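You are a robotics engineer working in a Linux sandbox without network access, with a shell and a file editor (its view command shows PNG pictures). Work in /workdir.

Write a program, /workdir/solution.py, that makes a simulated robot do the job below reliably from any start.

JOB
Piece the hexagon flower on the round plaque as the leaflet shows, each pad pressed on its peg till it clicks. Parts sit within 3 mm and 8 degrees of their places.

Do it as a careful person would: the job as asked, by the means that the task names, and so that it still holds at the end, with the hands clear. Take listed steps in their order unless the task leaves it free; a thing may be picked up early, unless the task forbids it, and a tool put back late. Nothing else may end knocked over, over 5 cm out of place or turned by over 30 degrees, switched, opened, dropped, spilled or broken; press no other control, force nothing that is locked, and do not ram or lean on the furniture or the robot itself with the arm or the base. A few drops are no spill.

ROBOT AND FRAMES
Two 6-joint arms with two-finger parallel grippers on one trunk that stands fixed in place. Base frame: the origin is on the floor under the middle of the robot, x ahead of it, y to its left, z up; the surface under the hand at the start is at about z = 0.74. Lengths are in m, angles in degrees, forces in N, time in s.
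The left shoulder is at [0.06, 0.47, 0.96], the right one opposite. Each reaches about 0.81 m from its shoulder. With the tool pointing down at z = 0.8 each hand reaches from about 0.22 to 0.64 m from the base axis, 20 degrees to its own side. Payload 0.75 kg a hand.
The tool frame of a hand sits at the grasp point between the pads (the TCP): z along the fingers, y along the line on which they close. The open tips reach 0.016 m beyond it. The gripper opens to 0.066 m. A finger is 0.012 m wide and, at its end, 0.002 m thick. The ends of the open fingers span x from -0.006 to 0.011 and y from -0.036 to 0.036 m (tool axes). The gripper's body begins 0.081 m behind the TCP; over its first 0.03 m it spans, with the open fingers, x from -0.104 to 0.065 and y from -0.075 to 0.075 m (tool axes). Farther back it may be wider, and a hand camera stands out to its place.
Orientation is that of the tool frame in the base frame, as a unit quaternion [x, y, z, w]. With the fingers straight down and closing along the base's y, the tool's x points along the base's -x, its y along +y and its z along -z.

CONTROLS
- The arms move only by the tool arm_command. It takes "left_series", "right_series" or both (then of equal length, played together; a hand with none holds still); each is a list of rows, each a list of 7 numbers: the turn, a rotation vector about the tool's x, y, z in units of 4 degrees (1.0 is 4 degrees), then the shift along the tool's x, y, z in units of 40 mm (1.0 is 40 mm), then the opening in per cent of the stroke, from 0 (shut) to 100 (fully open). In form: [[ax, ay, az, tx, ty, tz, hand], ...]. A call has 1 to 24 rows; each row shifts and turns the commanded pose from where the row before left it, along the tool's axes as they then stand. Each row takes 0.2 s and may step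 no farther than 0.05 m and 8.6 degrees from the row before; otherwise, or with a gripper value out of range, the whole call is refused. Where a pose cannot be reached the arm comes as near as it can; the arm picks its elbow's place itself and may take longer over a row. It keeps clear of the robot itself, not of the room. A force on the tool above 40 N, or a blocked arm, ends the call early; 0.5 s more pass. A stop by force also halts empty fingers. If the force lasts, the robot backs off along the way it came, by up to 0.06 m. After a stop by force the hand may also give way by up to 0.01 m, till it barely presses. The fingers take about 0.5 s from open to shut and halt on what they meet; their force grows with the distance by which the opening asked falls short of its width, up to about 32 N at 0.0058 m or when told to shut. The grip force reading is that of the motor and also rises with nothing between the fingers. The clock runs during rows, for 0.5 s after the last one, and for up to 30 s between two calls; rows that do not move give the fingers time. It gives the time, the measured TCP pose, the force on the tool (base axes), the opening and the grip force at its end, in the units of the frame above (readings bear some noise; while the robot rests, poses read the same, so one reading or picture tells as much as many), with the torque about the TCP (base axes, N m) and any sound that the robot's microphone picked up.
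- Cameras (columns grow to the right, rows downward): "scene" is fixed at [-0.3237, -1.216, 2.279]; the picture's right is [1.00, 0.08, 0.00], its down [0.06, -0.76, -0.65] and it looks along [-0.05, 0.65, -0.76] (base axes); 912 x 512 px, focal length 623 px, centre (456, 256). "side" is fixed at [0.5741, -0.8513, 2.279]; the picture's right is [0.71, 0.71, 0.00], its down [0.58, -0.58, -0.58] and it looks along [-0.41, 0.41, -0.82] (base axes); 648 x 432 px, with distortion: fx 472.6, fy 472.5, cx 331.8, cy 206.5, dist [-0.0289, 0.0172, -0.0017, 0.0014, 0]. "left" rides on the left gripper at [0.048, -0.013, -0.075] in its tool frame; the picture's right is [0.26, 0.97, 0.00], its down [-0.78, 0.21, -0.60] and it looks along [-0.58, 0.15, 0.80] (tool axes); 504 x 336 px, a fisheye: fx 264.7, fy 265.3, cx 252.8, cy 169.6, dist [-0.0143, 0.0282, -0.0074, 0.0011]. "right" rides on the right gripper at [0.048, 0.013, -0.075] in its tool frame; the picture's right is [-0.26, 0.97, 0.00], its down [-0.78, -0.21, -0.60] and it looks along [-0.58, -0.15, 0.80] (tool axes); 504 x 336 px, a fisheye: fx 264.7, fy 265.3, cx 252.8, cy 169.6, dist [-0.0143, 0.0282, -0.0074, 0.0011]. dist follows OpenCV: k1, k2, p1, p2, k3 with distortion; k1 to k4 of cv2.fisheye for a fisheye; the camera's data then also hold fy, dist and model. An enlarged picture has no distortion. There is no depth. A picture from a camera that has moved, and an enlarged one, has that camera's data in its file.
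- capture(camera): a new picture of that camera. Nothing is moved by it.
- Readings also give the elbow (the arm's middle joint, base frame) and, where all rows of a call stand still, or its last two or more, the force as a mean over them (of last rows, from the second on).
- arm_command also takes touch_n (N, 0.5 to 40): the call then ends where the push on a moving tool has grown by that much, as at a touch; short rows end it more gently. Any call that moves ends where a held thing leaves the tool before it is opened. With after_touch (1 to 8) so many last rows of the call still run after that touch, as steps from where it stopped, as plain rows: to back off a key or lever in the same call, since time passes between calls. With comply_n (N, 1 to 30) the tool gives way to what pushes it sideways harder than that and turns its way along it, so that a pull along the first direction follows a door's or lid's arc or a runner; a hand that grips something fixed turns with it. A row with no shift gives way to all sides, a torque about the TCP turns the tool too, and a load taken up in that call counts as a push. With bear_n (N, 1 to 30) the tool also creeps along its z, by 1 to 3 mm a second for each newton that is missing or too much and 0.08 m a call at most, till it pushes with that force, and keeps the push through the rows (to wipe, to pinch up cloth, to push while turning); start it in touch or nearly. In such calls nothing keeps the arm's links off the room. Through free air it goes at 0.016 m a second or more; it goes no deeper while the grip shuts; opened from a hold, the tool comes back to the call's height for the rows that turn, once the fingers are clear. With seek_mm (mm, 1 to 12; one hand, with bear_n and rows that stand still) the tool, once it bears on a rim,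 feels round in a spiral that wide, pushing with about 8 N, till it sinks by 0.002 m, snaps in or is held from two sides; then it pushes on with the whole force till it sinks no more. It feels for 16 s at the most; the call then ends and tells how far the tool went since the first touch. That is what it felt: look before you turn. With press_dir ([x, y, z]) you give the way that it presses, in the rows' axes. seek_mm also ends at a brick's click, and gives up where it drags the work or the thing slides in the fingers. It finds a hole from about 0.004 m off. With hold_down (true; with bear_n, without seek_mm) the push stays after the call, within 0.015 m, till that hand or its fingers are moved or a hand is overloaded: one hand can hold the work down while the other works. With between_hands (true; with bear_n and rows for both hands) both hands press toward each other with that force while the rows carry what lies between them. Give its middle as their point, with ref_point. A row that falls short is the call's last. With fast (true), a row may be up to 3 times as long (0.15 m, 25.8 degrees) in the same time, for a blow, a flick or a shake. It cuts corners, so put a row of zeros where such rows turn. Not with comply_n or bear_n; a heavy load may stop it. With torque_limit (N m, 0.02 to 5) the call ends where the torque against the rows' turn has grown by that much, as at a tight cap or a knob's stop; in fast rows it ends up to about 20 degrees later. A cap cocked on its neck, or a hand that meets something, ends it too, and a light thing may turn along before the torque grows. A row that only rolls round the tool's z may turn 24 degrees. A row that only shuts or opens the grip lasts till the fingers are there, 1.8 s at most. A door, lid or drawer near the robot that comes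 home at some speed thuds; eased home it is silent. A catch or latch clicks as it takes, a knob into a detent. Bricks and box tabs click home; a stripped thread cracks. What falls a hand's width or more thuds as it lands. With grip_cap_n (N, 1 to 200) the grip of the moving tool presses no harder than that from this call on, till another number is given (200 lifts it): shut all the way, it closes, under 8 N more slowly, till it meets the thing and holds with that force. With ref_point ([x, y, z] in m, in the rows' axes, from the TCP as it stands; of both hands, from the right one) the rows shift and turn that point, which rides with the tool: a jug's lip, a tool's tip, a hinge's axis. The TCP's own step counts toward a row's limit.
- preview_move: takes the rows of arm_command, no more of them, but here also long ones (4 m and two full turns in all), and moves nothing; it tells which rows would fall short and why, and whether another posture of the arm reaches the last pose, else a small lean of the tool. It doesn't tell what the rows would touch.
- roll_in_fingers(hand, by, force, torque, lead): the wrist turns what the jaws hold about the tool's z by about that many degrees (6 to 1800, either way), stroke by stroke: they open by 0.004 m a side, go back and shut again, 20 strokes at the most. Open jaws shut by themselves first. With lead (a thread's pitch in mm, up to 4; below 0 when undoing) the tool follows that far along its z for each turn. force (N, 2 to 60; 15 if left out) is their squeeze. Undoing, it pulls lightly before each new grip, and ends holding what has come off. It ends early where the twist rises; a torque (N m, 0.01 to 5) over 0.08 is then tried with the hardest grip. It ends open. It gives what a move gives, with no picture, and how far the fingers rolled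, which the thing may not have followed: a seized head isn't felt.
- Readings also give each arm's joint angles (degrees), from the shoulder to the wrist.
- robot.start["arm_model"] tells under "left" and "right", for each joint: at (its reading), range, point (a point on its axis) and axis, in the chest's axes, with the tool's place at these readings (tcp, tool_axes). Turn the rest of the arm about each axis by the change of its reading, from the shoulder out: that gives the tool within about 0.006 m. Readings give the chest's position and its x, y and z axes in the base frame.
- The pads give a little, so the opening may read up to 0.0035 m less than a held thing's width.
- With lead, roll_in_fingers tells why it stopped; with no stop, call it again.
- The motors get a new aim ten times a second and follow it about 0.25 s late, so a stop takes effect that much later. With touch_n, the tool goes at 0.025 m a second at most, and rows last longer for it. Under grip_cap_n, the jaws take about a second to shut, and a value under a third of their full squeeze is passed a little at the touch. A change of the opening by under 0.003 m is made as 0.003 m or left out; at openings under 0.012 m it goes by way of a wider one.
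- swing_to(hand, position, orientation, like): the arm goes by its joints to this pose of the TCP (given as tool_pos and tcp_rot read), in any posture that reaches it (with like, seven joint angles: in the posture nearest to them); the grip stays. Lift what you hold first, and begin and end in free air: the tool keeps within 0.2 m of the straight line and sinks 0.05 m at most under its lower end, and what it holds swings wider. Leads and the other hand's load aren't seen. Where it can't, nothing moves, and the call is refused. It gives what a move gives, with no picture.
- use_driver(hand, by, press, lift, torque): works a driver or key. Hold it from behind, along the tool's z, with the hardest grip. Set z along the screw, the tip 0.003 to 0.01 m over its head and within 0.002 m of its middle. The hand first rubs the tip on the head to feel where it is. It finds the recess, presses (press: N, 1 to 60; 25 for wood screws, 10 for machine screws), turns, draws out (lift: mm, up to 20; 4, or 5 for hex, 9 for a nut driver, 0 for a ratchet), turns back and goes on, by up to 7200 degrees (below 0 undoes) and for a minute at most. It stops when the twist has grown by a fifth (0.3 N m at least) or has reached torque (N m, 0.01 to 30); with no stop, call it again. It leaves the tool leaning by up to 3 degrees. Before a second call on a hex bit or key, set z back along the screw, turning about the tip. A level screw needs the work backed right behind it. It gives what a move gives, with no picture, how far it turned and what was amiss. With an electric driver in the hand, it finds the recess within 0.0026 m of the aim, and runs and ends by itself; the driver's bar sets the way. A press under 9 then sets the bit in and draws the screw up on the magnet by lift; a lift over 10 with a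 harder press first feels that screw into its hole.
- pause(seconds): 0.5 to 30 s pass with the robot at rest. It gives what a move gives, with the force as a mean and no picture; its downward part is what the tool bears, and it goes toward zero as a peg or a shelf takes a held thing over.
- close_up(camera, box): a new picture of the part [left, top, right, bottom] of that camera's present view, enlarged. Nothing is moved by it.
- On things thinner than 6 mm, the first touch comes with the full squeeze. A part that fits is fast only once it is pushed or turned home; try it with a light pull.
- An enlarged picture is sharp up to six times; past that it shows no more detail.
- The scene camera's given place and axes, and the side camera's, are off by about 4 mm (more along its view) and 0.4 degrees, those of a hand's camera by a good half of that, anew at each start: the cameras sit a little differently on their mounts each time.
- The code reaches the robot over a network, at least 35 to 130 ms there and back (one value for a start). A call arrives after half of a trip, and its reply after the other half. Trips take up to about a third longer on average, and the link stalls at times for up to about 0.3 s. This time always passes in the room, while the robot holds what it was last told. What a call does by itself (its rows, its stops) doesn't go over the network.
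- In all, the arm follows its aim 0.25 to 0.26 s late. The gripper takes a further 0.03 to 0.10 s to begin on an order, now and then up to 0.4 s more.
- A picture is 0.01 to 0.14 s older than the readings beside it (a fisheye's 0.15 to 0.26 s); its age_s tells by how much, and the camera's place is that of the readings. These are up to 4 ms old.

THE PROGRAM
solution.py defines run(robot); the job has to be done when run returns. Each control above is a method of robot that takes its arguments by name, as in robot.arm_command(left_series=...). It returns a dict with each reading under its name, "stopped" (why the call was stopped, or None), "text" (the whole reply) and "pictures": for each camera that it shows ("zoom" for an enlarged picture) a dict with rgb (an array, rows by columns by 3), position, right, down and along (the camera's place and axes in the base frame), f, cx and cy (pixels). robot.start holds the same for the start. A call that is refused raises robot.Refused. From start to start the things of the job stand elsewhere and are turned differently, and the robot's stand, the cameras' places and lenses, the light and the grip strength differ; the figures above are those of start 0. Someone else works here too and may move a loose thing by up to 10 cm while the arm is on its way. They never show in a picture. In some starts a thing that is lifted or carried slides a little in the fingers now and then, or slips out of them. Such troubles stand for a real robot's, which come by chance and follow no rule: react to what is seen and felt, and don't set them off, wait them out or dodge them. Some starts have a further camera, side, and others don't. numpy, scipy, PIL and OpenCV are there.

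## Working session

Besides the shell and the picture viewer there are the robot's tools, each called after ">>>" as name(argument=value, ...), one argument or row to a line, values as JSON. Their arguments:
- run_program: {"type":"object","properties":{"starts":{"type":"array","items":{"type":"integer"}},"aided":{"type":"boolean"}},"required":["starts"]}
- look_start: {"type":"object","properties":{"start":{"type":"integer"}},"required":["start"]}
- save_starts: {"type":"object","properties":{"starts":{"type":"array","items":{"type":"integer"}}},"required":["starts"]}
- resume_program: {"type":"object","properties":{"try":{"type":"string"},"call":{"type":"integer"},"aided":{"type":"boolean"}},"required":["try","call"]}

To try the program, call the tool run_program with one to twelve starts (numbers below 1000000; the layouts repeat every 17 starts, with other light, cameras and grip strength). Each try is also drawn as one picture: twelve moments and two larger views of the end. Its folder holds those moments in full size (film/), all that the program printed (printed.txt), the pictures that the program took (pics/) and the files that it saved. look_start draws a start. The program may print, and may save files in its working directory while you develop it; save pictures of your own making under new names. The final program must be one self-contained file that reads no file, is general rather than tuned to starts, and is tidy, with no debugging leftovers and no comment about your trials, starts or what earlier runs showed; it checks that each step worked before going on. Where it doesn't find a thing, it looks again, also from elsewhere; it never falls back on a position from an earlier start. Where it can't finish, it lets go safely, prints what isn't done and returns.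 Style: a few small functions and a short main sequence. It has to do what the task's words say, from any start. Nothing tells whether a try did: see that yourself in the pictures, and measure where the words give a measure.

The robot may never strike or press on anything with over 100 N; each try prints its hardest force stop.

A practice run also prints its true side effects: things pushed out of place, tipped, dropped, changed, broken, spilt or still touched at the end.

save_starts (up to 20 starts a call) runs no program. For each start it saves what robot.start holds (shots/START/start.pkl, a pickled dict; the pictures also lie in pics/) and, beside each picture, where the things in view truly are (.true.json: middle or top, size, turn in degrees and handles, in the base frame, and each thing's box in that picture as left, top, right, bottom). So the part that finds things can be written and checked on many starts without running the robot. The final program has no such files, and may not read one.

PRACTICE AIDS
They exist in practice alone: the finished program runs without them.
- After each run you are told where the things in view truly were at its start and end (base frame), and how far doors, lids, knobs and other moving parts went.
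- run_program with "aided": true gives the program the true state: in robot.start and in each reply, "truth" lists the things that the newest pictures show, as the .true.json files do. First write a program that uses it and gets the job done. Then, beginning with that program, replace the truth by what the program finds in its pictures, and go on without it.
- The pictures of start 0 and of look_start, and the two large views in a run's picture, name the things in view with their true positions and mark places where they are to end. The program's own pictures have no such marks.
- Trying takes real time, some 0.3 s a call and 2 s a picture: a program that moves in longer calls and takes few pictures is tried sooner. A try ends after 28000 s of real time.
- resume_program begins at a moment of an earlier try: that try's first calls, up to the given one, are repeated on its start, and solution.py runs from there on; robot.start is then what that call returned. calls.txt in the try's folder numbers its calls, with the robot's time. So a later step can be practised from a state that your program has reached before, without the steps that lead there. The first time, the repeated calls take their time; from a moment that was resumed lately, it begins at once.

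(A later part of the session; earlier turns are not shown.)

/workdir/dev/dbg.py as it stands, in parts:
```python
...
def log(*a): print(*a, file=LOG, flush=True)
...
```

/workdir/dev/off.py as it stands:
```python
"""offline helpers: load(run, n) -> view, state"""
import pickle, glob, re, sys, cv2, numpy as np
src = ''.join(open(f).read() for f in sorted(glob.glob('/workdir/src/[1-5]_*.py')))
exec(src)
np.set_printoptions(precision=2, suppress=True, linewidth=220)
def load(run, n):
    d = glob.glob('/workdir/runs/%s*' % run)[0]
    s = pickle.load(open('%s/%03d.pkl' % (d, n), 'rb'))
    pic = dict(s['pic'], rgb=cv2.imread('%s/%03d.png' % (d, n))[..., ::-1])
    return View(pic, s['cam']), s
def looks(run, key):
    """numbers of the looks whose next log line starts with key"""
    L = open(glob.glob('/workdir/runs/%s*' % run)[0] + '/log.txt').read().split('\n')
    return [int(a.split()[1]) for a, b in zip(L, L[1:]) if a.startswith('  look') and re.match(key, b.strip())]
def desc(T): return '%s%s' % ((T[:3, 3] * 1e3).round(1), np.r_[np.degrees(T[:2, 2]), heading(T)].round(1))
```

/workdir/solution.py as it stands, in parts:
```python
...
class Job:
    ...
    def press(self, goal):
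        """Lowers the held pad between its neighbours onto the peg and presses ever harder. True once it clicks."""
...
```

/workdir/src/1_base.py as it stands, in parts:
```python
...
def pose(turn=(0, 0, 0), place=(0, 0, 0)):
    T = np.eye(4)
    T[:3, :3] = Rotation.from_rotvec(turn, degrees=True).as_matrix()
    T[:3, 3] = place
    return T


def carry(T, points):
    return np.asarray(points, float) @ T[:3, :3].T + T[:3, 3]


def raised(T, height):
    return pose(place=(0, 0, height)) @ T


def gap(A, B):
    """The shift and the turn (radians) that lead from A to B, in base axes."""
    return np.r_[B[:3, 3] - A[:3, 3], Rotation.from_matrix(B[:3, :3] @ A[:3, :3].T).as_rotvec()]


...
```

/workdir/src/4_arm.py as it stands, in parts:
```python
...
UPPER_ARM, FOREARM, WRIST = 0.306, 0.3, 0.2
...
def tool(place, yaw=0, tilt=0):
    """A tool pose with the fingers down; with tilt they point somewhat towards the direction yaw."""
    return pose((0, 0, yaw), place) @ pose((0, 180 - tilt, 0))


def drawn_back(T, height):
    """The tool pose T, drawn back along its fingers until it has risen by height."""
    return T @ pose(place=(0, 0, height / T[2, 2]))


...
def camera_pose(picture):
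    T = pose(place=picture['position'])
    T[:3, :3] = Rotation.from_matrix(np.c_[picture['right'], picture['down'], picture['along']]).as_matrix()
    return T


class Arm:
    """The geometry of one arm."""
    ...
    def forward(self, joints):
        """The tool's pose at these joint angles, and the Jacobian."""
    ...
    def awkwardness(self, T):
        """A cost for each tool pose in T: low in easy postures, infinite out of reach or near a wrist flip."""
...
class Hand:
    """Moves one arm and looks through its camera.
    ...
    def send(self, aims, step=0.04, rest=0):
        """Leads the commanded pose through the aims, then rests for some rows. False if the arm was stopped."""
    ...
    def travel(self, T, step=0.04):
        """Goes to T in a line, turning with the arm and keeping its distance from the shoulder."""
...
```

View /workdir/v/a.png

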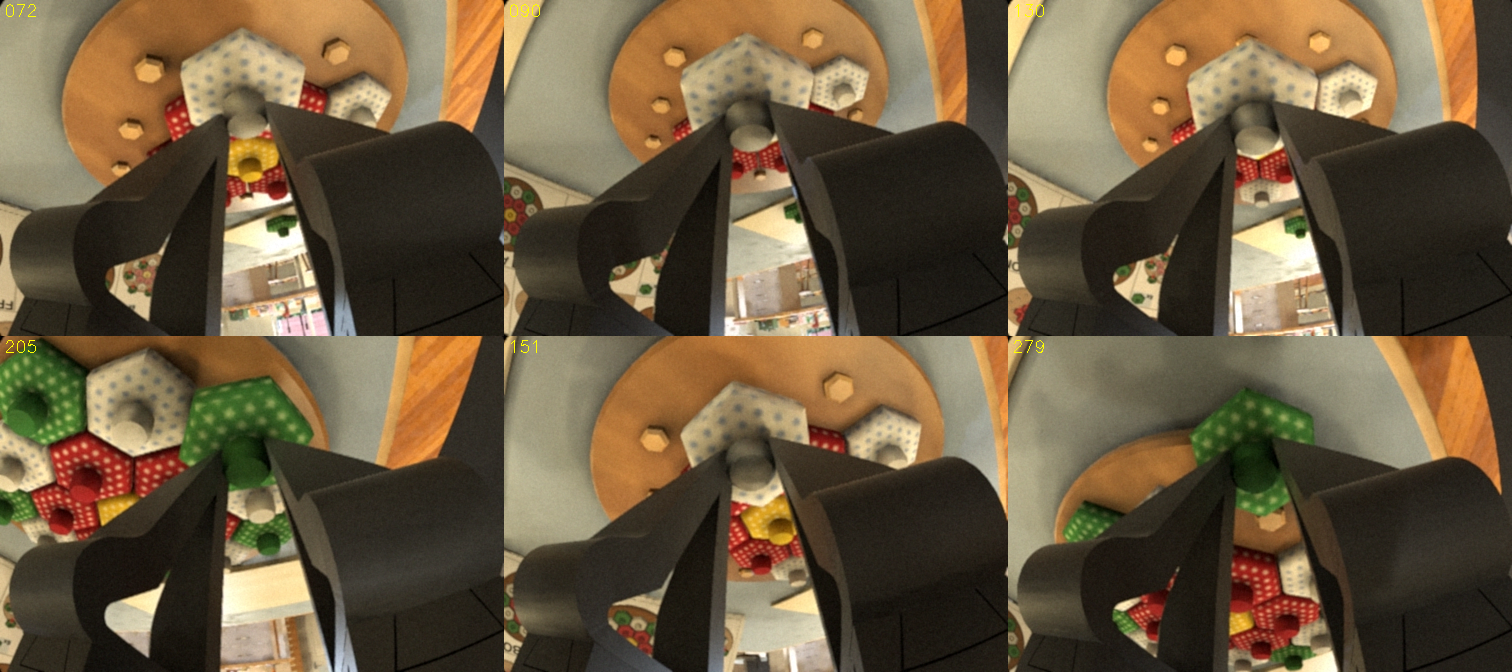

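```bash
cd /workdir && cat > dev/press.py <<'EOF'
import re, sys, glob, numpy as np
num = lambda s: np.array([float(x) for x in re.findall(r'-?\d+\.?\d*', s)])
for d in sorted(sum([glob.glob('/workdir/runs/%s*' % a) for a in sys.argv[1:]], [])):
    print(d[-11:])
    L = open(d + '/log.txt').read().split('\n'); settles = []; bef = []
    for l in L:
        t = l.strip()
        if t.startswith('PLAN'): side = t.split()[1][0]; site = t.split('site')[1].split()[0]; tilt = t.split('tilt')[1].split()[0]
        if t.startswith('look'): settles = []; bef = []; n = t.split()[1]
        if t.startswith('plaque'): sup = t.split('support')[1].split()[0]
        if t.startswith('settle'): settles.append(num(t)[:4])
        if t.startswith('before'): bef.append(num(t))
        if t.startswith('PRESS'):
            ok = 'True' in t
            kind = 'ok' if ok else 'guard' if not bef else 'PERCH' if len(bef) < 3 else 'NOCLICK'
            print(' ', n, side, 'site', site, 'tilt', tilt, 'sup', sup, kind, ' '.join('n%d%s' % (s[0], s[1:]) for s in settles), '|', bef[0][1:4] if bef else '', ('%dN %s' % (bef[-1][0], bef[-1][1:4])) if len(bef) > 1 else '')
EOF
python3 dev/press.py 009_start3 009_start6 009_start13 | sed 's/  */ /g'
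```

```text
009_start13
 018 l site 0 tilt 15 sup 45 guard n5[1.4 2.1 0.7] | 
 019 l site 0 tilt 15 sup 35 ok n2[ 0.5 -0.6 -1.5] n2[ 1.8 -0.4 1.5] | [0.2 0.5 2. ] 21N [0.3 0.7 0.7]
 024 l site 4 tilt 8 sup 50 guard n5[-0.5 0.1 0.8] n2[ 1.5 -2.6 3.7] | 
 025 l site 4 tilt 8 sup 50 PERCH n1[ 0.4 -0.4 -0.1] n2[-1. 0.8 -1. ] | [ 0.8 -1.8 5.9] 
 026 l site 4 tilt 8 sup 51 ok n1[ 0.2 -0.4 0.1] n1[-0.3 0. -1.1] | [ 0.7 -0.9 5.2] 15N [-0.2 0.5 0.7]
 048 l site 2 tilt 8 sup 50 ok n5[0.6 0.2 1.8] n2[-0.1 -1. 0.7] | [0.3 0.9 2.6] 21N [0.3 0.7 1.1]
 054 l site 1 tilt 15 sup 64 ok n3[ 0.8 0. -0.6] n2[-0.7 -0.4 0. ] | [0.5 0.3 0.9] 21N [0.1 0.3 0. ]
 072 r site 3 tilt 15 sup 69 guard n5[-2.6 -1. -5.3] | 
 073 r site 3 tilt 15 sup 66 ok n3[ 0.5 0. -0. ] n2[ 1.6 -0.2 0.9] | [ 0.2 -0.4 1.1] 21N [ 0.1 -0.9 0.7]
 078 r site 5 tilt 26 sup 60 ok n5[-0.9 1.5 3.1] n2[ 0.1 -0.9 -2.6] | [0.7 0.4 4.3] 21N [-0.8 -0.2 1.3]
 083 l site 6 tilt 31 sup 76 guard n5[ 0.2 -2.8 2.4] | 
 084 l site 6 tilt 31 sup 70 guard n5[-1.2 2.5 0.3] | 
 085 l site 6 tilt 31 sup 76 PERCH n5[ 0.5 -1.1 0.6] n2[ 1.1 -0.1 0.9] | [ 1.4 -1.5 6.1] 
 086 l site 6 tilt 31 sup 74 ok n5[ 0.7 0.7 -0.6] n2[0.3 0.8 0.7] | [0.1 0.4 1.7] 21N [-0.5 0.7 1.1]
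 091 l site 11 tilt 8 sup 107 ok n3[0.1 0.2 0.7] n2[-0.7 1. -2.1] | [0.4 0.1 2.2] 21N [0.2 0.4 0.8]
 096 r site 8 tilt 0 sup 76 guard n4[0.8 0. 0.7] n2[0.7 1. 3.7] | 
 097 r site 8 tilt 0 sup 83 guard n5[1.2 1.5 2.1] n2[-1.5 -1.3 -4. ] | 
 098 r site 8 tilt 0 sup 86 guard n5[-0.6 0.4 1.9] n2[ 0.1 -1.9 3.2] | 
 099 r site 8 tilt 0 sup 77 ok n5[ 1.2 -0.3 -0. ] n2[-0.6 -0. -0.7] | [-0.4 -0.4 1.1] 21N [-0.1 -0.2 -0. ]
 104 r site 7 tilt 15 sup 101 PERCH n4[-0.8 0. -0.6] n2[ 0.3 -0.7 1.6] | [0.9 2.3 9.2] 
 105 r site 7 tilt 15 sup 105 ok n2[ 0.4 0.7 -1.2] n1[-0.3 -0.5 0.4] | [ 0.7 -0.2 1.2] 21N [ 0.6 -0.1 0.8]
 110 r site 10 tilt 15 sup 82 guard n5[-0.5 3.1 -3. ] | 
 111 r site 10 tilt 15 sup 82 guard n5[-2.2 1.6 -0.1] | 
 112 r site 10 tilt 15 sup 80 ok n2[ 0. 0.7 -0.4] n2[-1.1 -1.4 -2.8] | [0. 0. 4.2] 15N [-0.3 -0.5 0.9]
 118 l site 12 tilt 31 sup 37 ok n2[ 0.4 0.5 -0.4] n2[ 1.2 -0.6 -0.8] | [ 1.6 -0.6 5.3] 21N [1. 1.1 0.5]
 123 r site 9 tilt 26 sup 110 ok n2[-0. -0.5 -1.3] n2[ 0.1 0.3 -1.4] | [ 1.1 -0.1 5.9] 31N [-2.5 -4.2 2.2]
 128 l site 16 tilt 0 sup 97 guard n3[-0.2 -0.6 0.1] n2[ 1.7 -1.2 4.2] | 
 129 l site 16 tilt 0 sup 95 ok n2[ 0.1 0.1 -0.4] n1[0.1 0.7 1.2] | [-0.1 0.5 1.8] 15N [0.2 0.1 1.4]
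 134 l site 14 tilt 0 sup 180 ok n4[-0.7 -0.3 1.3] n2[ 0.4 1.1 -2.2] | [ 1.7 -0.2 5.9] 15N [-0.1 1. 1.1]
 139 r site 15 tilt 8 sup 93 ok n0[-0.4 0.4 1.5] n2[-0.9 0.8 0.1] | [0.1 2.6 9.2] 
 144 l site 13 tilt 15 sup 147 guard n2[ 0. -0.3 -0.3] n2[ 2. -2.2 2.1] | 
 145 l site 13 tilt 15 sup 162 ok n5[ 0.6 1. -0.7] n2[-1.7 -0.8 -1.9] | [ 0.1 -0.6 4.7] 21N [0. 0.8 1.5]
 150 l site 18 tilt 21 sup 99 guard n5[ 1. -3.5 4.9] | 
 151 l site 18 tilt 21 sup 103 guard n5[0.8 0.2 2.8] n2[-0.4 -2.3 1.7] | 
 152 l site 18 tilt 21 sup 93 ok n3[ 0.2 -0.3 0.2] n1[0.2 0.2 1.2] | [-0.1 0.5 3.6] 21N [0.3 0.3 1. ]
 157 r site 17 tilt 26 sup 89 guard n5[0.5 0.6 3.8] | 
 158 r site 17 tilt 26 sup 89 guard n5[ 0.8 -1. 6.6] | 
 159 r site 17 tilt 26 sup 87 guard n5[-3.3 -2. -5.4] | 
 160 r site 17 tilt 26 sup 90 ok n5[-1.2 -1.1 -2.3] n2[1.2 0.4 1.3] | [1.1 0.8 5.9] 
/009_start3
 018 l site 0 tilt 15 sup 30 ok n4[-0.6 0.5 0.3] n2[ 0.2 -0. -0.9] | [ 0.1 -0. 2.1] 21N [0.2 0.4 0.9]
 023 r site 3 tilt 0 sup 49 ok n0[ 0.1 -0.3 0.8] n2[-1.1 0.3 -0.8] | [-0. -0.5 0.9] 15N [ 0.2 -0.5 0.7]
 044 r site 5 tilt 8 sup 34 ok n3[0.3 0.6 1.4] n2[-0.7 1.1 -1.3] | [-0.4 0.1 1.1] 15N [-0.1 0.1 0.6]
 049 l site 2 tilt 10 sup 80 PERCH n5[-0.2 1.6 1.1] n2[-0.7 -1. 0. ] | [-0.2 -1.4 9.1] 
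 050 l site 2 tilt 10 sup 82 ok n3[-0.3 -0.3 0.8] n1[-0.2 0.4 -1.4] | [0.6 0.3 1.4] 15N [0.8 0.1 1.2]
 055 l site 4 tilt 15 sup 61 guard n4[-0.5 0.1 1.3] n2[ 1.9 -1.3 2.8] | 
 056 l site 4 tilt 15 sup 64 guard n2[ 0.3 0.1 -0.5] n2[ 0.7 -0.5 3.4] | 
 057 l site 4 tilt 15 sup 64 ok n5[ 0.5 -0.1 0.3] n1[-0.6 0.4 -0.6] | [-0.5 0.2 1.5] 21N [-0.3 0.1 0.7]
 062 l site 1 tilt 8 sup 83 ok n5[ 1.7 0.8 -0.7] n2[-0.3 0.9 -1. ] | [0.8 0.1 4.6] 21N [-0.1 0.8 0.8]
 067 r site 6 tilt 15 sup 54 guard n5[1.4 1.2 3.9] | 
 068 r site 6 tilt 15 sup 49 guard n5[0.3 1.7 3.2] n2[-2.1 0.2 -1.4] | 
 069 r site 6 tilt 15 sup 48 guard n5[-2.2 -0.4 -4. ] | 
 070 r site 6 tilt 15 sup 50 ok n1[ 0.8 -0.2 -0.5] n2[-1.7 0.1 -1.1] | [-0.1 0.7 4.2] 21N [-0.1 -0.6 -0.1]
 075 r site 10 tilt 0 sup 71 guard n5[-2.6 -0.9 -5.7] | 
 076 r site 10 tilt 0 sup 72 ok n5[-1.1 -0.4 -2.4] n1[-0.2 -0.5 -0.2] | [0.1 0.2 1.5] 15N [0.3 0.4 1. ]
 081 l site 9 tilt 0 sup 73 ok n1[ 0.3 0.4 -0.1] n2[-1.4 0.4 1.5] | [ 1. -0.2 0.4] 15N [ 1.1 -0.3 -0.1]
 086 r site 7 tilt 8 sup 108 guard n5[1.1 0.9 3.4] | 
 087 r site 7 tilt 8 sup 102 guard n5[0.4 2.1 3.2] | 
 088 r site 7 tilt 8 sup 106 ok n2[ 0.3 -0.7 -1. ] n2[1.1 0.7 0.9] | [-0.3 0.7 2.7] 15N [-0. 0.8 2.4]
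 093 r site 8 tilt 10 sup 101 ok n1[-0.7 0.3 -1.3] n2[1.3 1.5 0.3] | [-0. -0.1 2.1] 15N [ 0.4 -0.4 1.1]
 098 l site 11 tilt 21 sup 77 ok n1[-0.3 -0.3 0.8] n2[ 0.6 0.5 -0.4] | [ 1.7 -0.9 5.4] 21N [-0.3 0. 1.1]
 103 r site 12 tilt 21 sup 78 ok n2[-0.5 0.2 1. ] n1[0.1 0.4 1.5] | [0.6 0.5 3.7] 21N [-0.3 0. 1. ]
 108 r site 15 tilt 0 sup 84 guard n5[1.2 1.7 1.3] | 
 109 r site 15 tilt 0 sup 94 ok n3[0.7 0.1 0.2] n1[-0.4 -0.2 -1.4] | [0.5 1.1 4.8] 
 114 r site 17 tilt 8 sup 74 ok n1[ 0.7 -0. -0.5] n1[-0.5 -0.5 -0.5] | [-0.3 0.2 0.8] 26N [-0.1 -0. -0.1]
 119 l site 13 tilt 8 sup 122 ok n5[ 1.5 -0.2 -0.4] n1[ 0.3 0.2 -0.7] | [0.3 0.5 1.5] 21N [0.1 0.3 1. ]
 124 l site 14 tilt 0 sup 91 ok n5[ 0.3 0.7 -0.1] n2[ 0.8 -0.3 0. ] | [ 1. -0.4 5.2] 
 129 l site 16 tilt 8 sup 97 PERCH n3[ 0.3 -0.5 -0.7] n2[0.4 1.5 0.4] | [ 1.2 -0.7 5.5] 
 130 l site 16 tilt 8 sup 97 ok n2[-0.5 -0.4 0.6] n2[ 0.3 0.1 -0.5] | [ 0.8 -0.3 4.8] 
 135 l site 18 tilt 31 sup 53 ok n5[0.3 0.8 2.2] n1[ 0.4 -0.6 -0.3] | [-0.2 -0.3 2. ] 15N [ 0. -0.2 1.3]
/009_start6
 018 l site 0 tilt 8 sup 35 ok n5[-0.6 1.5 -3. ] n2[-1. -0.1 -2.2] | [-0. -0.6 3.2] 21N [ 0.2 -0.2 1.3]
 023 l site 4 tilt 0 sup 49 ok n5[ 0.4 -1. 2. ] n2[-0. 1.1 -2.8] | [ 1.8 -0.4 5.5] 15N [-0.4 -0.2 1. ]
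 028 l site 2 tilt 0 sup 61 ok n0[-0.4 -0.5 -0.4] n2[ 0.2 0.5 -0.8] | [0.1 0.7 1.4] 15N [0.5 0.4 0.9]
 033 l site 6 tilt 15 sup 43 ok n2[-0.5 -0.2 1.1] n2[-1.7 0.3 -2.7] | [-0.5 0.2 1.4] 26N [-0.3 0.3 0.5]
 038 r site 1 tilt 15 sup 20 ok n1[ 0.5 -0.2 0.9] n1[-0.1 0.7 1. ] | [-0.1 1.2 8. ] 21N [-1.2 0.3 2.8]
 043 r site 3 tilt 15 sup 54 ok n2[-0.3 0.4 -1.4] n1[-0.5 -0. 1.4] | [-0.1 0.5 1.6] 21N [-0.1 1. 1. ]
 050 r site 5 tilt 21 sup 58 guard n5[-4.4 -1.1 -5.3] | 
 051 r site 5 tilt 21 sup 54 guard n5[ 1.3 -0.5 -0.1] n2[-1.5 -1.4 -3.6] | 
 052 r site 5 tilt 21 sup 67 guard n2[ 0.7 -0.1 0.6] n2[-1.7 -0.3 -5.1] | 
 054 r site 5 tilt 21 sup 55 guard n5[-0.1 0.2 3.6] | 
 055 r site 5 tilt 21 sup 54 ok n5[-0.2 -1.1 1.8] n2[-0.4 1.7 0.9] | [0.5 1.2 4.4] 26N [-1. -0.3 0.2]
 060 l site 9 tilt 0 sup 82 ok n3[-0.1 -0.2 0.1] n2[-0.7 0.3 -0.3] | [ 0.9 -0.5 5.5] 15N [0.3 0.4 1.7]
 065 l site 11 tilt 8 sup 59 ok n2[ 0.5 -0.3 0.1] n1[-0.4 0.2 -0.6] | [ 0. -0.3 1.7] 21N [0.2 0.2 1.4]
 070 r site 8 tilt 10 sup 75 PERCH n2[-0. -0.4 1.2] n1[0.4 0.4 0.4] | [1.6 1.5 8.2] 
 071 r site 8 tilt 10 sup 87 guard n5[ 2.5 -0.7 1.2] | 
 072 r site 8 tilt 10 sup 87 ok n1[-0.6 0.2 0.4] n2[0.6 0.7 0.4] | [-0.2 -0.8 1.1] 21N [-0.2 -0.4 0.4]
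 077 r site 7 tilt 15 sup 107 ok n5[ 0.2 -0.7 0.4] n1[0.4 0.3 0. ] | [-0.1 0.5 4.1] 21N [0.7 0.4 2.5]
 082 r site 10 tilt 15 sup 73 ok n4[-0.3 -0.1 -0.1] n2[0.2 0.9 0.2] | [-0.1 -0.4 1.2] 21N [ 0.2 -0.5 0.2]
 090 l site 12 tilt 26 sup 46 guard n5[ 1.6 -2.5 2.5] | 
 091 l site 12 tilt 26 sup 43 guard n5[-0.9 -1.4 4. ] | 
 092 l site 12 tilt 26 sup 43 guard n5[1.3 1. 0.1] n2[ 0.3 -2.1 0.4] | 
 093 l site 12 tilt 26 sup 45 guard n1[0.1 0.3 0. ] n2[ 0.3 2.1 -3.1] | 
 094 l site 12 tilt 26 sup 39 guard n5[-0.1 2.5 -3.2] | 
 095 l site 12 tilt 26 sup 35 ok n5[-0.3 0.4 1.4] n2[-1.6 -0.2 -1.5] | [ 0.3 -0.4 1.9] 21N [ 0.3 -0. 1. ]
 100 l site 16 tilt 0 sup 81 ok n2[ 0. 0.2 -1.4] n2[-0.6 -1.3 -0.3] | [-0.6 0.3 1.4] 15N [-0.6 0.4 0.9]
 105 l site 13 tilt 8 sup 111 ok n5[ 1.4 -1. 0.3] n2[ 0.4 0.5 -1.9] | [ 0.9 -0.1 4.9] 
 110 l site 14 tilt 0 sup 135 PERCH n5[-0.5 0.3 -0.9] n2[0.1 1.4 0.4] | [ 1.6 -2.5 9.5] 
 111 l site 14 tilt 0 sup 134 guard n5[ 1.6 -1.2 1.1] | 
 112 l site 14 tilt 0 sup 136 ok n2[-0.2 -0.2 1.1] n1[ 0. -0.2 0.2] | [ 0.4 -0.4 4.8] 21N [0.3 0.7 0.9]
 117 r site 15 tilt 8 sup 71 ok n1[0.1 0.8 1.3] n2[-0.5 -0.5 -0.4] | [-0.2 -0. 1.8] 15N [-0.1 -0.2 1.3]
 122 l site 18 tilt 15 sup 67 ok n1[-0.1 0.8 1.1] n2[-0.2 0.8 -1.6] | [ 0.8 -0. 3.7] 
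 127 r site 17 tilt 26 sup 81 ok n3[-0.7 0.4 0.2] n2[ 0.2 -1.4 -2. ] | [0.9 0.8 4.5] 
```

```bash
cd /workdir && cat > /tmp/n.py <<'EOF'
import numpy as np, glob, sys
np.set_printoptions(precision=2, suppress=True, linewidth=220)
rows = [l.split() for l in open('/workdir/runs/009_start13/nudges.txt')]
for r in rows:
    if int(r[1]) in (157,158,159):
        v = np.array(r[2:], float)
        b, need, aim, got = v[:24].reshape(4, 6); lags = v[24:36].reshape(2, 6)
        print(r[1], 'q', b[:3].round(1), 'need', need[:3], 'got', got[:3], 'aim-now', (aim - got)[:3], 'lags', lags[0, :3], lags[1, :3], 'w', need[3:], got[3:], v[36:])
EOF
python3 /tmp/n.py | sed 's/  */ /g; s/\[ /[/g'
```

```text
157 q [40.8 66.2 30.5] need [0.14 -2.15 5.5 ] got [0.12 -2.01 3.5 ] aim-now [0.28 -2.79 2.54] lags [-0.39 -2.65 -0.76] [0.26 0.26 0.54] w [-0.51 -4.64 0. ] [-0.54 -3.29 -0.13] [2.75 1.96 9.61]
157 q [41. 64.1 34. ] need [0. -0.18 2.07] got [0. -0.37 1.38] aim-now [0.28 -2.58 2.23] lags [-0.38 -2.77 -0.26] [0.28 0.2 1.54] w [0. -1.35 0. ] [-0.07 -0.86 0.02] [1.55 0.66 6.11]
157 q [41. 63.8 35.4] need [0.04 0.22 0.64] got [0.07 -0.07 2.42] aim-now [0.26 0.57 0.31] lags [-0.38 -2.61 0.01] [0.28 0.28 2.09] w [0. -0.49 0. ] [0.08 -1.77 0.06] [-2.25 -1.34 -6.49]
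157 q [41. 63.7 37.8] need [-0.04 0.27 -1.76] got [0.02 0.51 -1.75] aim-now [-0.44 0.22 -0.49] lags [-0.38 -2.61 -0.49] [0.38 0.45 1.09] w [0. 1.28 0. ] [-0.46 1.14 0.06] [0.15 -0.64 -2.59]
157 q [41. 64.2 36. ] need [-0.07 -0.29 0.12] got [-0.08 -0.43 -0.3 ] aim-now [-0.47 -2.57 1.51] lags [-0.48 -2.71 -0.49] [0.38 0.26 1.09] w [0.47 0. 0. ] [0.56 0.44 -0.02] [0.45 0.56 3.81]
158 q [41. 63.7 35.8] need [-0. 1.51 -2.45] got [-0.07 2.02 -3.03] aim-now [-0.39 -0.19 0.09] lags [-0.58 -2.6 -0.49] [0.38 0.32 1.19] w [0. 1.89 0. ] [0.16 1.7 -0.06] [1.21 0.69 -1.93]
158 q [40.9 65.8 32.8] need [0. -0.58 0.75] got [-0.03 -0.72 0.13] aim-now [-0.36 -2.66 2.04] lags [-0.58 -2.8 -0.02] [0.38 -0.09 1.42] w [0. 0. 0.] [-0.04 0.87 0.03] [0.51 -0.51 4.57]
158 q [40.9 65. 32.9] need [0.06 0.24 0.4 ] got [0.05 -0.03 1.8 ] aim-now [0.39 0.24 0.52] lags [-0.58 -2.69 0.23] [0.38 -0.03 1.92] w [0. -0.68 0. ] [0.05 -0.94 0.05] [-3.09 -2.71 -5.53]
158 q [40.9 65. 34.7] need [0. 0.13 -1.09] got [0.16 0.88 -2.3 ] aim-now [0.23 -0.59 0.94] lags [-0.58 -2.69 -0.28] [0.48 0.16 0.92] w [-0. 0. 0.] [0.14 0.87 -0.02] [-1.59 1.69 -2.03]
158 q [41.1 65.9 32.4] need [-0.2 -0.6 0.9] got [-0.29 -1.11 0.64] aim-now [-0.48 -2.48 1.66] lags [-0.58 -2.99 0.69] [0.48 -0.44 1.41] w [-0. -0.61 0. ] [-0.06 0.14 -0.05] [0.81 -1.01 6.57]
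159 q [40.8 64.7 33.1] need [0.24 -0.53 2.49] got [0.56 -1.47 3.5 ] aim-now [0.21 -1.64 0.6 ] lags [-0.5 -2.58 0.8 ] [0.52 -0.23 1.61] w [-0.45 -2.67 0. ] [-0.52 -2.75 0.04] [-3.4 1.63 4.63]
159 q [41.3 63.3 36.6] need [-0.3 0.94 -0.97] got [-0.45 0.71 0.13] aim-now [-0.47 0.37 -0.71] lags [-0.62 -1.83 0.39] [0.27 0.14 0.8 ] w [0. 0. 0.] [-0.32 -0.46 0.19] [-0.1 -3.67 -3.87]
159 q [40.9 64. 36.7] need [0.23 0.27 -1.2 ] got [0.17 0.35 -0.72] aim-now [0.39 0.25 -0.86] lags [-0.5 -1.73 -0.39] [0.33 0.33 0.8 ] w [0. 0.55 -0. ] [0.51 0.22 -0.39] [-1.4 -0.17 -3.57]
159 q [41. 64.3 36. ] need [-0.07 -0.24 -0.12] got [-0.24 -0.12 -1.2 ] aim-now [-0.3 -1.88 0.32] lags [-0.48 -1.77 -0.76] [0.38 0.26 0.61] w [-0. 0. 0.] [-0.15 0.5 0.11] [3.5 -0.27 5.03]
159 q [40.8 64.2 34.8] need [0.21 0.13 0.53] got [0.35 -0.07 1.76] aim-now [0.31 0.42 -0.19] lags [-0.34 -1.86 0.1 ] [0.45 0.22 1.04] w [0. -0. 0.] [-0.32 -0.25 0.07] [-3.3 -1.97 -5.37]
159 q [41.2 64.1 36.6] need [-0.06 -0.21 -1.18] got [-0.05 -0.01 -2.01] aim-now [-0.4 -2.06 0.43] lags [-0.39 -1.86 -0.39] [0.34 0.32 0.05] w [0. 0.55 0. ] [0.17 1.35 -0.15] [-0.3 0.53 1.93]
```

```bash
cd /workdir && cat > /tmp/n2.py <<'EOF'
import numpy as np, glob, sys, cv2
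img = np.full((900, 1500, 3), 255, np.uint8)
V = []
for d in glob.glob('/workdir/runs/009_*'):
    V += [np.array(l.split()[2:], float) for l in open(d + '/nudges.txt')]
V = np.array(V); b, need, aim, got = V[:, :24].reshape(-1, 4, 6).transpose(1, 0, 2)
ok = (abs(V[:, 38]) < 4.5)
for j in range(6):
    ox, oy = 250 + 500 * (j % 3), 225 + 450 * (j // 3)
    s = [150, 80, 80, 150, 150, 150][j]
    for k in np.arange(-3, 3.1, .5):
        if abs(k * s) < 220:
            cv2.line(img, (int(ox + k * s), oy - 210), (int(ox + k * s), oy + 210), (220,) * 3 if k else (100,) * 3); cv2.line(img, (ox - 240, int(oy - k * s)), (ox + 240, int(oy - k * s)), (220,) * 3 if k else (100,) * 3)
    cv2.putText(img, 'j%d x=moved y=aim-now grid .5' % j, (ox - 240, oy - 200), 0, .5, (0, 0, 0))
    for g, a, n in zip(got[ok, j], aim[ok, j], need[ok, j]):
        if abs(g * s) < 240 and abs((a - g) * s) < 215: cv2.circle(img, (int(ox + g * s), int(oy - (a - g) * s)), 1, (255, 0, 0) if n > 0 else (0, 0, 255) if n < 0 else (0, 160, 0), -1)
cv2.imwrite('/workdir/v/a.png', img); print(len(V))
EOF
python3 /tmp/n2.py
```

```text
1673
```

View /workdir/v/a.png

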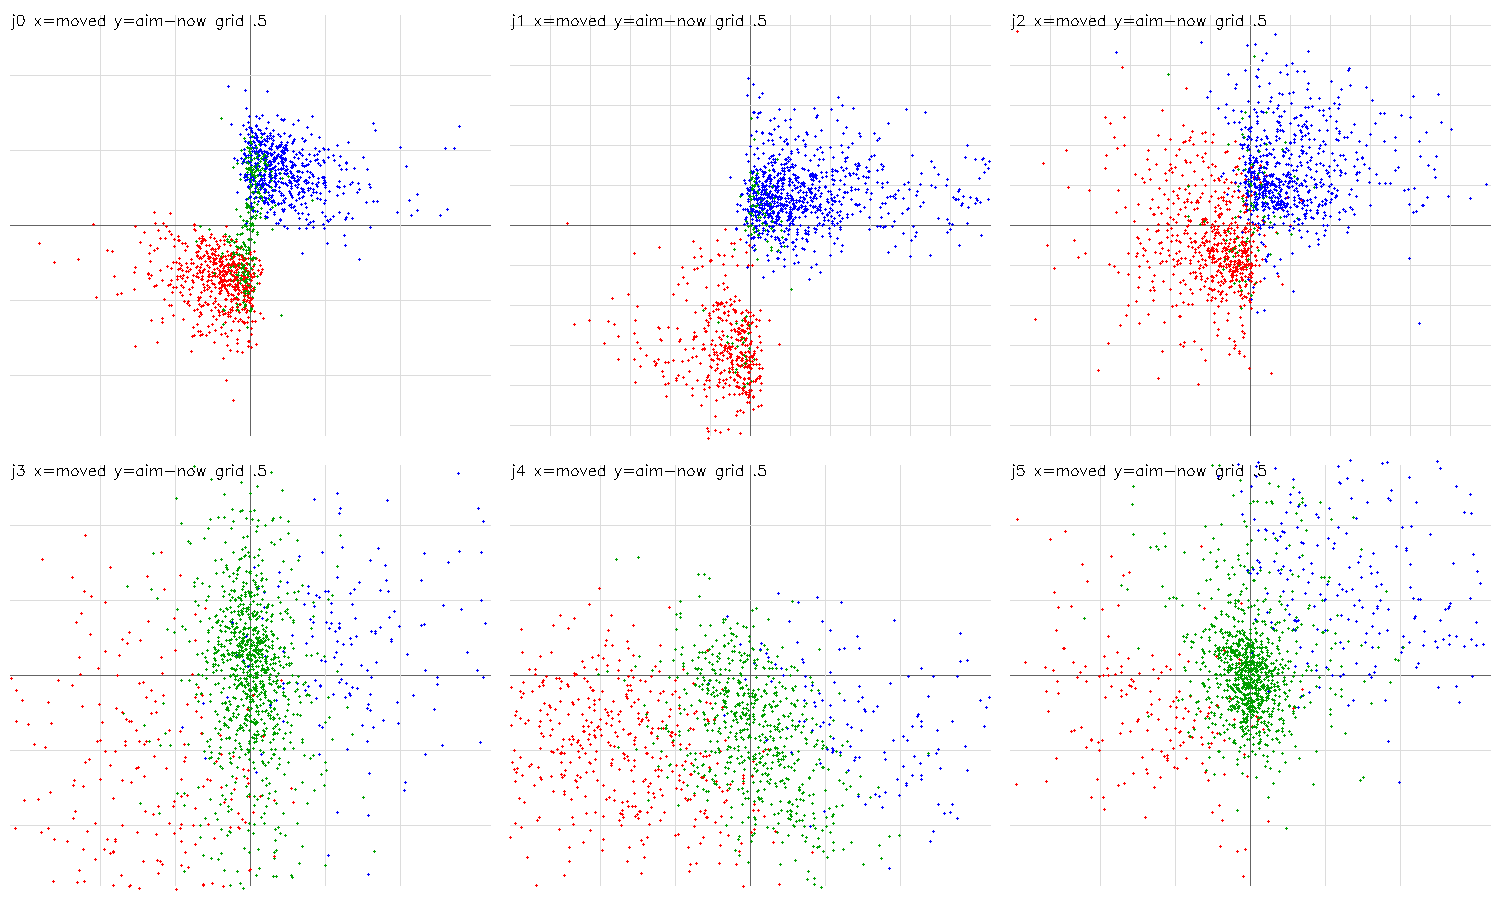

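```bash
cd /workdir && ls shots | head -30 | tr '\n' ' '; cat > /tmp/n3.py <<'EOF'
exec(open('/workdir/dev/off.py').read())
st = pickle.load(open(sorted(glob.glob('/workdir/shots/*/start.pkl'))[0], 'rb'))
arms = {s: Arm(st['arm_model'][s], st['chest position']) for s in ('left', 'right')}
R = []
for d in sorted(glob.glob('/workdir/runs/009_*')):
    for l in open(d + '/nudges.txt'):
        l = l.split(); v = np.array(l[2:], float); b, need, aim, got = v[:24].reshape(4, 6)
        R.append(dict(key=(d, l[0], l[1]), q=b + got, lag=aim - got, got=got, need=need, miss=v[36:], J=arms[l[0]].forward(b + got)[1]))
pickle.dump(R, open('/tmp/R.pkl', 'wb'))
def M(J, lam, w, n=1):
    A = J * np.array([1, 1, 1, w, w, w])[:, None]; H = A.T @ A
    return np.eye(6) - np.linalg.matrix_power(np.linalg.solve(H + lam ** 2 * np.eye(6), lam ** 2 * np.eye(6)), n)
pairs = []
for i, a in enumerate(R):
    for b in R[i + 1:i + 8]:
        if a['key'] == b['key'] and abs(a['miss'][2]) < 7 and abs(b['miss'][2]) < 7:
            pairs.append((a, b))
def score(lam, w, n=1):
    for r in R: r['e'] = M(r['J'], lam, w, n) @ r['lag']
    out = []
    for j in range(6):
        dd = np.array([a['e'][j] - b['e'][j] for a, b in pairs if a['got'][j] * b['got'][j] > 0 and min(abs(a['got'][j]), abs(b['got'][j])) > 0.2])
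        out.append(np.mean(abs(dd)))
    return np.array(out)
for w in (0.1, 0.3, 1):
    for lam in (0.001, 0.02, 0.04, 0.07, 0.1, 0.15):
        print(w, lam, score(lam, w))
EOF
python3 /tmp/n3.py
```

```text
0 1 10 11 12 13 14 15 16 2 3 4 5 6 7 8 9 0.1 0.001 [0.12 0.22 0.41 0.29 0.34 0.37]
0.1 0.02 [0.11 0.21 0.3  0.23 0.26 0.29]
0.1 0.04 [0.1  0.2  0.2  0.16 0.21 0.2 ]
0.1 0.07 [0.09 0.2  0.17 0.11 0.21 0.13]
0.1 0.1 [0.09 0.19 0.18 0.09 0.21 0.1 ]
0.1 0.15 [0.08 0.19 0.2  0.08 0.18 0.06]
0.3 0.001 [0.12 0.22 0.41 0.29 0.34 0.37]
0.3 0.02 [0.12 0.22 0.36 0.28 0.32 0.36]
0.3 0.04 [0.11 0.21 0.29 0.25 0.28 0.32]
0.3 0.07 [0.1  0.19 0.2  0.21 0.23 0.27]
0.3 0.1 [0.1  0.19 0.18 0.18 0.2  0.22]
0.3 0.15 [0.09 0.19 0.2  0.14 0.17 0.16]
1 0.001 [0.12 0.22 0.41 0.29 0.34 0.37]
1 0.02 [0.12 0.22 0.38 0.29 0.33 0.37]
1 0.04 [0.12 0.21 0.31 0.28 0.3  0.36]
1 0.07 [0.11 0.2  0.23 0.27 0.26 0.34]
1 0.1 [0.1  0.19 0.19 0.26 0.24 0.31]
1 0.15 [0.09 0.19 0.2  0.23 0.21 0.27]
```

```bash
cd /workdir && cat > /tmp/n4.py <<'EOF'
import pickle, numpy as np, collections
np.set_printoptions(precision=2, suppress=True, linewidth=220)
R = pickle.load(open('/tmp/R.pkl', 'rb'))
# groups: same run, hand, and similar posture (consecutive)
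gid, last = 0, None
for r in R:
    if last is None or r['key'][:2] != last['key'][:2] or abs(r['q'] - last['q0']).max() > 12: gid += 1; r['q0'] = r['q']
    else: r['q0'] = last['q0']
    r['g'] = gid; last = r
for j in range(6):
  for lo, hi in ((0, 50), (50, 75), (75, 100), (100, 160)):
    G = collections.defaultdict(list)
    for r in R:
        if lo <= r['q'][2] < hi and abs(r['got'][j]) > 0.15 and abs(r['miss'][2]) < 7: G[r['g']].append(r)
    X, Y = [], []
    for g in G.values():
        if len(g) > 1:
            x = np.array([np.r_[np.delete(r['lag'], j), np.sign(r['got'][j]), r['got'][j]] for r in g]); y = np.array([r['lag'][j] for r in g])
            X += list(x - x.mean(0)); Y += list(y - y.mean())
    X, Y = np.array(X), np.array(Y)
    c = np.linalg.lstsq(X, Y, rcond=None)[0]; c0 = np.linalg.lstsq(X[:, 5:6], Y, rcond=None)[0]
    print('j', j, 'elbow', lo, hi, 'n', len(Y), 'coef', np.insert(c[:5], j, np.nan), 'play %.2f slope %.2f' % tuple(c[5:]), 'rms %.2f (plain %.2f, play %.2f)' % (np.std(Y - X @ c), np.std(Y - X[:, 5:6] @ c0), c0[0]))
EOF
python3 /tmp/n4.py
```

```text
j 0 elbow 0 50 n 133 coef [  nan -0.01 -0.04 -0.28  0.01  0.08] play 0.36 slope -0.18 rms 0.06 (plain 0.08, play 0.31)
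j 0 elbow 50 75 n 247 coef [  nan -0.02 -0.   -0.23 -0.01  0.04] play 0.35 slope -0.12 rms 0.06 (plain 0.08, play 0.30)
j 0 elbow 75 100 n 125 coef [  nan -0.03 -0.01 -0.22  0.03  0.01] play 0.35 slope -0.06 rms 0.10 (plain 0.11, play 0.33)
j 0 elbow 100 160 n 238 coef [  nan  0.03  0.05 -0.17 -0.04  0.13] play 0.32 slope -0.02 rms 0.09 (plain 0.12, play 0.31)
j 1 elbow 0 50 n 251 coef [-0.06   nan -0.18 -0.22  0.52 -0.14] play 0.79 slope 0.06 rms 0.34 (plain 0.43, play 0.88)
j 1 elbow 50 75 n 404 coef [ 0.09   nan -0.03  0.06  0.3   0.07] play 0.84 slope 0.01 rms 0.25 (plain 0.27, play 0.86)
j 1 elbow 75 100 n 218 coef [ 0.02   nan -0.04 -0.06  0.03 -0.03] play 0.84 slope -0.02 rms 0.18 (plain 0.18, play 0.82)
j 1 elbow 100 160 n 348 coef [-0.01   nan -0.03 -0.1   0.02 -0.01] play 0.65 slope 0.00 rms 0.12 (plain 0.12, play 0.65)
j 2 elbow 0 50 n 285 coef [-0.02 -0.14   nan -0.05 -1.07  0.05] play 0.24 slope 0.01 rms 0.26 (plain 0.51, play 0.19)
j 2 elbow 50 75 n 454 coef [-0.06 -0.08   nan -0.15 -1.   -0.13] play 0.33 slope 0.02 rms 0.22 (plain 0.37, play 0.30)
j 2 elbow 75 100 n 210 coef [ 0.01 -0.12   nan  0.05 -0.69  0.03] play 0.39 slope 0.01 rms 0.14 (plain 0.22, play 0.38)
j 2 elbow 100 160 n 269 coef [ 0.04 -0.12   nan -0.07 -0.49 -0.05] play 0.41 slope 0.00 rms 0.10 (plain 0.14, play 0.38)
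j 3 elbow 0 50 n 145 coef [-0.16 -0.01 -0.03   nan  0.   -0.24] play -0.04 slope 0.04 rms 0.12 (plain 0.16, play -0.01)
j 3 elbow 50 75 n 280 coef [-0.06  0.01 -0.02   nan -0.03 -0.41] play -0.05 slope 0.10 rms 0.15 (plain 0.20, play 0.05)
j 3 elbow 75 100 n 172 coef [-0.05  0.01  0.03   nan -0.04 -0.48] play -0.01 slope 0.02 rms 0.15 (plain 0.21, play 0.01)
j 3 elbow 100 160 n 259 coef [-0.07  0.   -0.     nan  0.05 -0.57] play -0.04 slope 0.03 rms 0.15 (plain 0.23, play -0.00)
j 4 elbow 0 50 n 293 coef [ 0.07 -0.01 -0.5   0.12   nan  0.02] play -0.05 slope -0.04 rms 0.21 (plain 0.35, play -0.07)
j 4 elbow 50 75 n 483 coef [-0.02  0.01 -0.37 -0.13   nan -0.06] play -0.08 slope -0.01 rms 0.21 (plain 0.27, play -0.06)
j 4 elbow 75 100 n 228 coef [-0.04  0.02 -0.21 -0.09   nan -0.06] play -0.07 slope 0.02 rms 0.18 (plain 0.21, play -0.04)
j 4 elbow 100 160 n 314 coef [ 0.01 -0.01 -0.12  0.12   nan  0.06] play -0.04 slope 0.02 rms 0.18 (plain 0.19, play -0.01)
j 5 elbow 0 50 n 116 coef [-0.02  0.02  0.01 -0.71 -0.1    nan] play 0.14 slope 0.07 rms 0.18 (plain 0.22, play 0.18)
j 5 elbow 50 75 n 260 coef [ 0.02  0.   -0.06 -0.86 -0.1    nan] play 0.09 slope 0.07 rms 0.18 (plain 0.26, play 0.12)
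j 5 elbow 75 100 n 159 coef [ 0.02  0.01  0.02 -0.92 -0.06   nan] play 0.07 slope 0.07 rms 0.18 (plain 0.26, play 0.10)
j 5 elbow 100 160 n 269 coef [ 0.    0.01  0.02 -1.08  0.03   nan] play 0.10 slope 0.01 rms 0.18 (plain 0.30, play 0.11)
```

```bash
cd /workdir && head -c 600 runs/009_start3/calls.txt; cat > /tmp/n5.py <<'EOF'
exec(open('/workdir/dev/off.py').read())
np.set_printoptions(precision=3)
st = pickle.load(open('/workdir/shots/1/start.pkl', 'rb'))
print(st['left_tcp_rot'], st['left_tool_pos'], st['left_joint angles'], {k: v for k, v in st['pictures']['left'].items() if k != 'rgb'})
print(st['arm_model']['left'])
arms = {s: Arm(st['arm_model'][s], st['chest position']) for s in ('left', 'right')}
for f in sorted(glob.glob('/workdir/runs/004_start1/*.pkl'))[:14]:
    d = pickle.load(open(f, 'rb')); 
    T = np.eye(4); T[:3, :3] = d['R'] if isinstance(d['R'], np.ndarray) else d['R'].as_matrix(); T[:3, 3] = d['p']
    m = inv(T) @ camera_pose(d['pic']); side = 'left' if m[1, 3] < 0 else 'right'
    g = gap(arms[side].forward(np.delete(d['q'], 2))[0], T)
    print(f[-14:], m[:3, 3] * 1e3, Rotation.from_matrix(m[:3, :3]).as_rotvec(degrees=True), '| fk', g[:3] * 1e3, np.degrees(g[3:]))
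EOF
python3 /tmp/n5.py
```

```text
1 1.1 s arm_command
2 3.7 s arm_command
3 4.5 s arm_command
4 6.7 s arm_command
5 8.2 s arm_command
6 9.0 s arm_command
7 9.1 s capture
8 14.6 s arm_command
9 15.4 s arm_command
10 15.5 s capture
11 19.4 s arm_command
12 20.2 s arm_command
13 20.3 s capture
14 23.6 s arm_command
15 24.4 s arm_command
16 24.5 s capture
17 28.0 s arm_command
18 28.8 s arm_command
19 28.9 s capture
20 36.0 s arm_command
21 36.9 s arm_command
22 37.0 s capture
23 43.3 s arm_command
24 44.1 s arm_command
25 44.2 s capture
26 49.3 s arm_command
27 52.9 s arm_command
28 54.4 s arm_command
29 55.2 s arm_command
30 55.[0.0, 1.0, 0.003, -0.01] [0.4052, 0.4081, 0.9933] [10.2, 0.5, 0.0, 102.3, -0.1, 78.4, 10.2] {'position': array([0.359, 0.395, 1.069]), 'right': array([-0.255,  0.967,  0.01 ]), 'down': array([0.787, 0.202, 0.583]), 'along': array([ 0.561,  0.157, -0.812]), 'f': 264.7, 'cx': 252.8, 'cy': 169.6, 'fy': 265.3, 'dist': array([-0.014,  0.028, -0.007,  0.001]), 'model': 'fisheye', 'age_s': 0.199}
{'at': [10.23, 0.55, 0.0, 102.26, -0.08, 78.39, 10.2], 'range': [[-175.0, 175.0], [-104.0, 70.0], [0.0, 0.0], [2.0, 178.0], [-175.0, 175.0], [-105.0, 126.0], [-175.0, 175.0]], 'point': [[0.06, 0.47, -0.048], [0.06, 0.47, 0.0], [0.06, 0.47, 0.0], [0.1214, 0.4589, 0.2994], [0.3133, 0.4243, 0.2551], [0.4093, 0.407, 0.2329], [0.4072, 0.4075, 0.1282]], 'axis': [[0.0, 0.0, -1.0], [0.1776, 0.9841, 0.0], [0.0, 0.0, 0.0], [0.1776, 0.9841, 0.0], [-0.9596, 0.1732, 0.2217], [0.1779, 0.9841, 0.0013], [0.0204, -0.0051, 0.9998]], 'slides': [False, False, False, False, False, False, False], 'tcp': [0.4053, 0.408, 0.0332], 'tool_axes': [[-0.9998, 0.0, 0.0196], [0.0001, 1.0, 0.005], [-0.0196, 0.0051, -0.9998]]}
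tart1/lp00.pkl [ 47.4   -12.6   -75.141] [-31.129 -24.059  72.428] | fk [-0.233  0.036 -0.058] [ 0.116  0.09  -0.04 ]
tart1/lp01.pkl [ 47.082 -13.203 -75.107] [-31.2   -23.904  72.537] | fk [-0.278  0.14   0.261] [-0.097 -0.053  0.082]
tart1/lp10.pkl [ 46.849 -12.803 -75.   ] [-31.233 -24.011  72.469] | fk [ 0.037 -0.339  0.105] [-0.03  -0.013 -0.135]
tart1/lp11.pkl [ 47.335 -12.765 -74.979] [-31.21  -24.084  72.54 ] | fk [-0.052 -0.228  0.069] [0.011 0.08  0.052]
tart1/lp20.pkl [ 47.17  -12.581 -75.198] [-31.087 -24.032  72.509] | fk [ 0.136 -0.365  0.21 ] [ 0.032 -0.092 -0.034]
tart1/lp21.pkl [ 47.287 -12.702 -75.293] [-31.213 -24.033  72.505] | fk [ 0.201 -0.326  0.203] [0.003 0.03  0.042]
start1/ls0.pkl [ 47.173 -12.827 -75.162] [-31.112 -23.945  72.517] | fk [-0.102  0.067  0.172] [ 0.004 -0.002  0.044]
start1/ls1.pkl [ 47.209 -12.886 -74.998] [-31.192 -24.049  72.464] | fk [-0.288 -0.154  0.09 ] [ 0.065  0.097 -0.065]
_start1/q0.pkl [ 46.905 -12.726 -75.348] [-31.239 -23.978  72.516] | fk [-0.055  0.106  0.107] [-0.027  0.055  0.03 ]
_start1/q1.pkl [ 47.166 -12.877 -74.941] [-31.23  -24.034  72.563] | fk [ 0.104 -0.487  0.351] [-0.069  0.02   0.001]
_start1/q2.pkl [ 47.22  -12.306 -75.043] [-31.103 -24.045  72.557] | fk [ 0.076 -0.386  0.59 ] [-0.062 -0.06   0.063]
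_start1/q3.pkl [ 47.046 -12.82  -75.098] [-31.176 -23.919  72.478] | fk [0.092 0.181 0.381] [-0.055 -0.051  0.034]
tart1/rp00.pkl [ 48.268  12.425 -75.617] [-25.897 -33.385 100.916] | fk [0.255 0.119 0.157] [-0.04   0.011 -0.032]
tart1/rp01.pkl [ 48.425  12.803 -75.702] [-25.606 -33.382 100.928] | fk [-0.266  0.26  -0.114] [ 0.017 -0.032  0.138]
```

```bash
cd /workdir
cat > dev/e_steer.py <<'EOF'

import pickle
np.set_printoptions(precision=1, suppress=True, linewidth=220)
WORK = np.array([0.003, 0, 0.022])
DATA = []
def miss_at(h, T):
    return np.r_[carry(T, WORK) - carry(h.at, WORK), gap(h.at, T)[3:]]
def steer(h, T, full):
    miss, point = miss_at(h, T), carry(h.at, WORK)
    miss[2] = min(miss[2], 0)
    if not full:
        x, y, z = point - carry(h.read, (0, 0, -WRIST))
        miss[3:5] = (miss[5] * x - miss[1]) / z, (miss[5] * y + miss[0]) / z
    h.send([pose(np.degrees(miss[3:]), point + miss[:3]) @ pose(place=-point) @ h.aim], step=0.01)
    DATA.append(dict(side=h.side, aim=h.aim, read=h.read, q=h.joints, T=T, full=full))
def run(robot):
    rng = np.random.default_rng(1); out = open('log.txt', 'w')
    hands = [Hand(robot, s) for s in ('left', 'right')]
    for h in hands: h.travel(tool(h.arm.shoulder * [1, 0.95, 1] + [0.26, 0, 0.02]))
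    for h in hands:
        sgn = np.sign(h.arm.shoulder[1])
        for k in range(24):
            while True:
                r, b = rng.uniform(0.25, 0.68) if k % 2 else rng.uniform(0.56, 0.68), rng.uniform(-55, -10) * sgn
                tilt = rng.choice([0, 8, 15, 21, 26, 31])
                goal = pose((0, 0, b), h.arm.shoulder * [1, 1, 0]) @ tool((r, 0, 0.81), rng.uniform(-30, 30), tilt) @ pose((0, 0, rng.uniform(-20, 20)))
                if h.arm.awkwardness(goal) < 4 and goal[0, 3] < 0.5: break
            h.travel(drawn_back(goal, 0.07))
            goal = pose(rng.normal(0, 1, 3), goal[:3, 3] + rng.normal(0, 0.003, 3)) @ pose(place=-goal[:3, 3]) @ goal
            h.travel(raised(goal, 0.04), step=0.02)
            line = []
            def go(height, full):
                steer(h, raised(goal, height), full); m = -miss_at(h, raised(goal, height))
                line.append('%s%d:%.1f,%.1f' % ('F' if full else 'w', height * 1e3, norm(m[:2]) * 1e3, m[2] * 1e3))
            go(0.03, True); go(0.022, True)
            goal = pose(rng.normal(0, .5, 3), goal[:3, 3] + rng.normal(0, 0.001, 3)) @ pose(place=-goal[:3, 3]) @ goal
            for height in (0.016, 0.016, 0.009, 0.009, 0.004): go(height, False)
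            m = miss_at(h, raised(goal, 0.004))
            print(h.side[0], h.joints[1:3].round(), *line, 'tilt %.1f yaw %.1f' % (np.degrees(norm(m[3:5])), np.degrees(m[5])), file=out, flush=True)
            h.send([raised(h.aim, 0.07)])
        h.travel(tool(h.arm.shoulder * [1, 0.95, 1] + [0.26, 0, 0.02]))
    pickle.dump(DATA, open('data.pkl', 'wb'))
EOF
cat src/1_base.py src/2_see.py src/4_arm.py dev/e_steer.py > solution.py && python3 -m py_compile solution.py && echo ok
```

```text
ok
```

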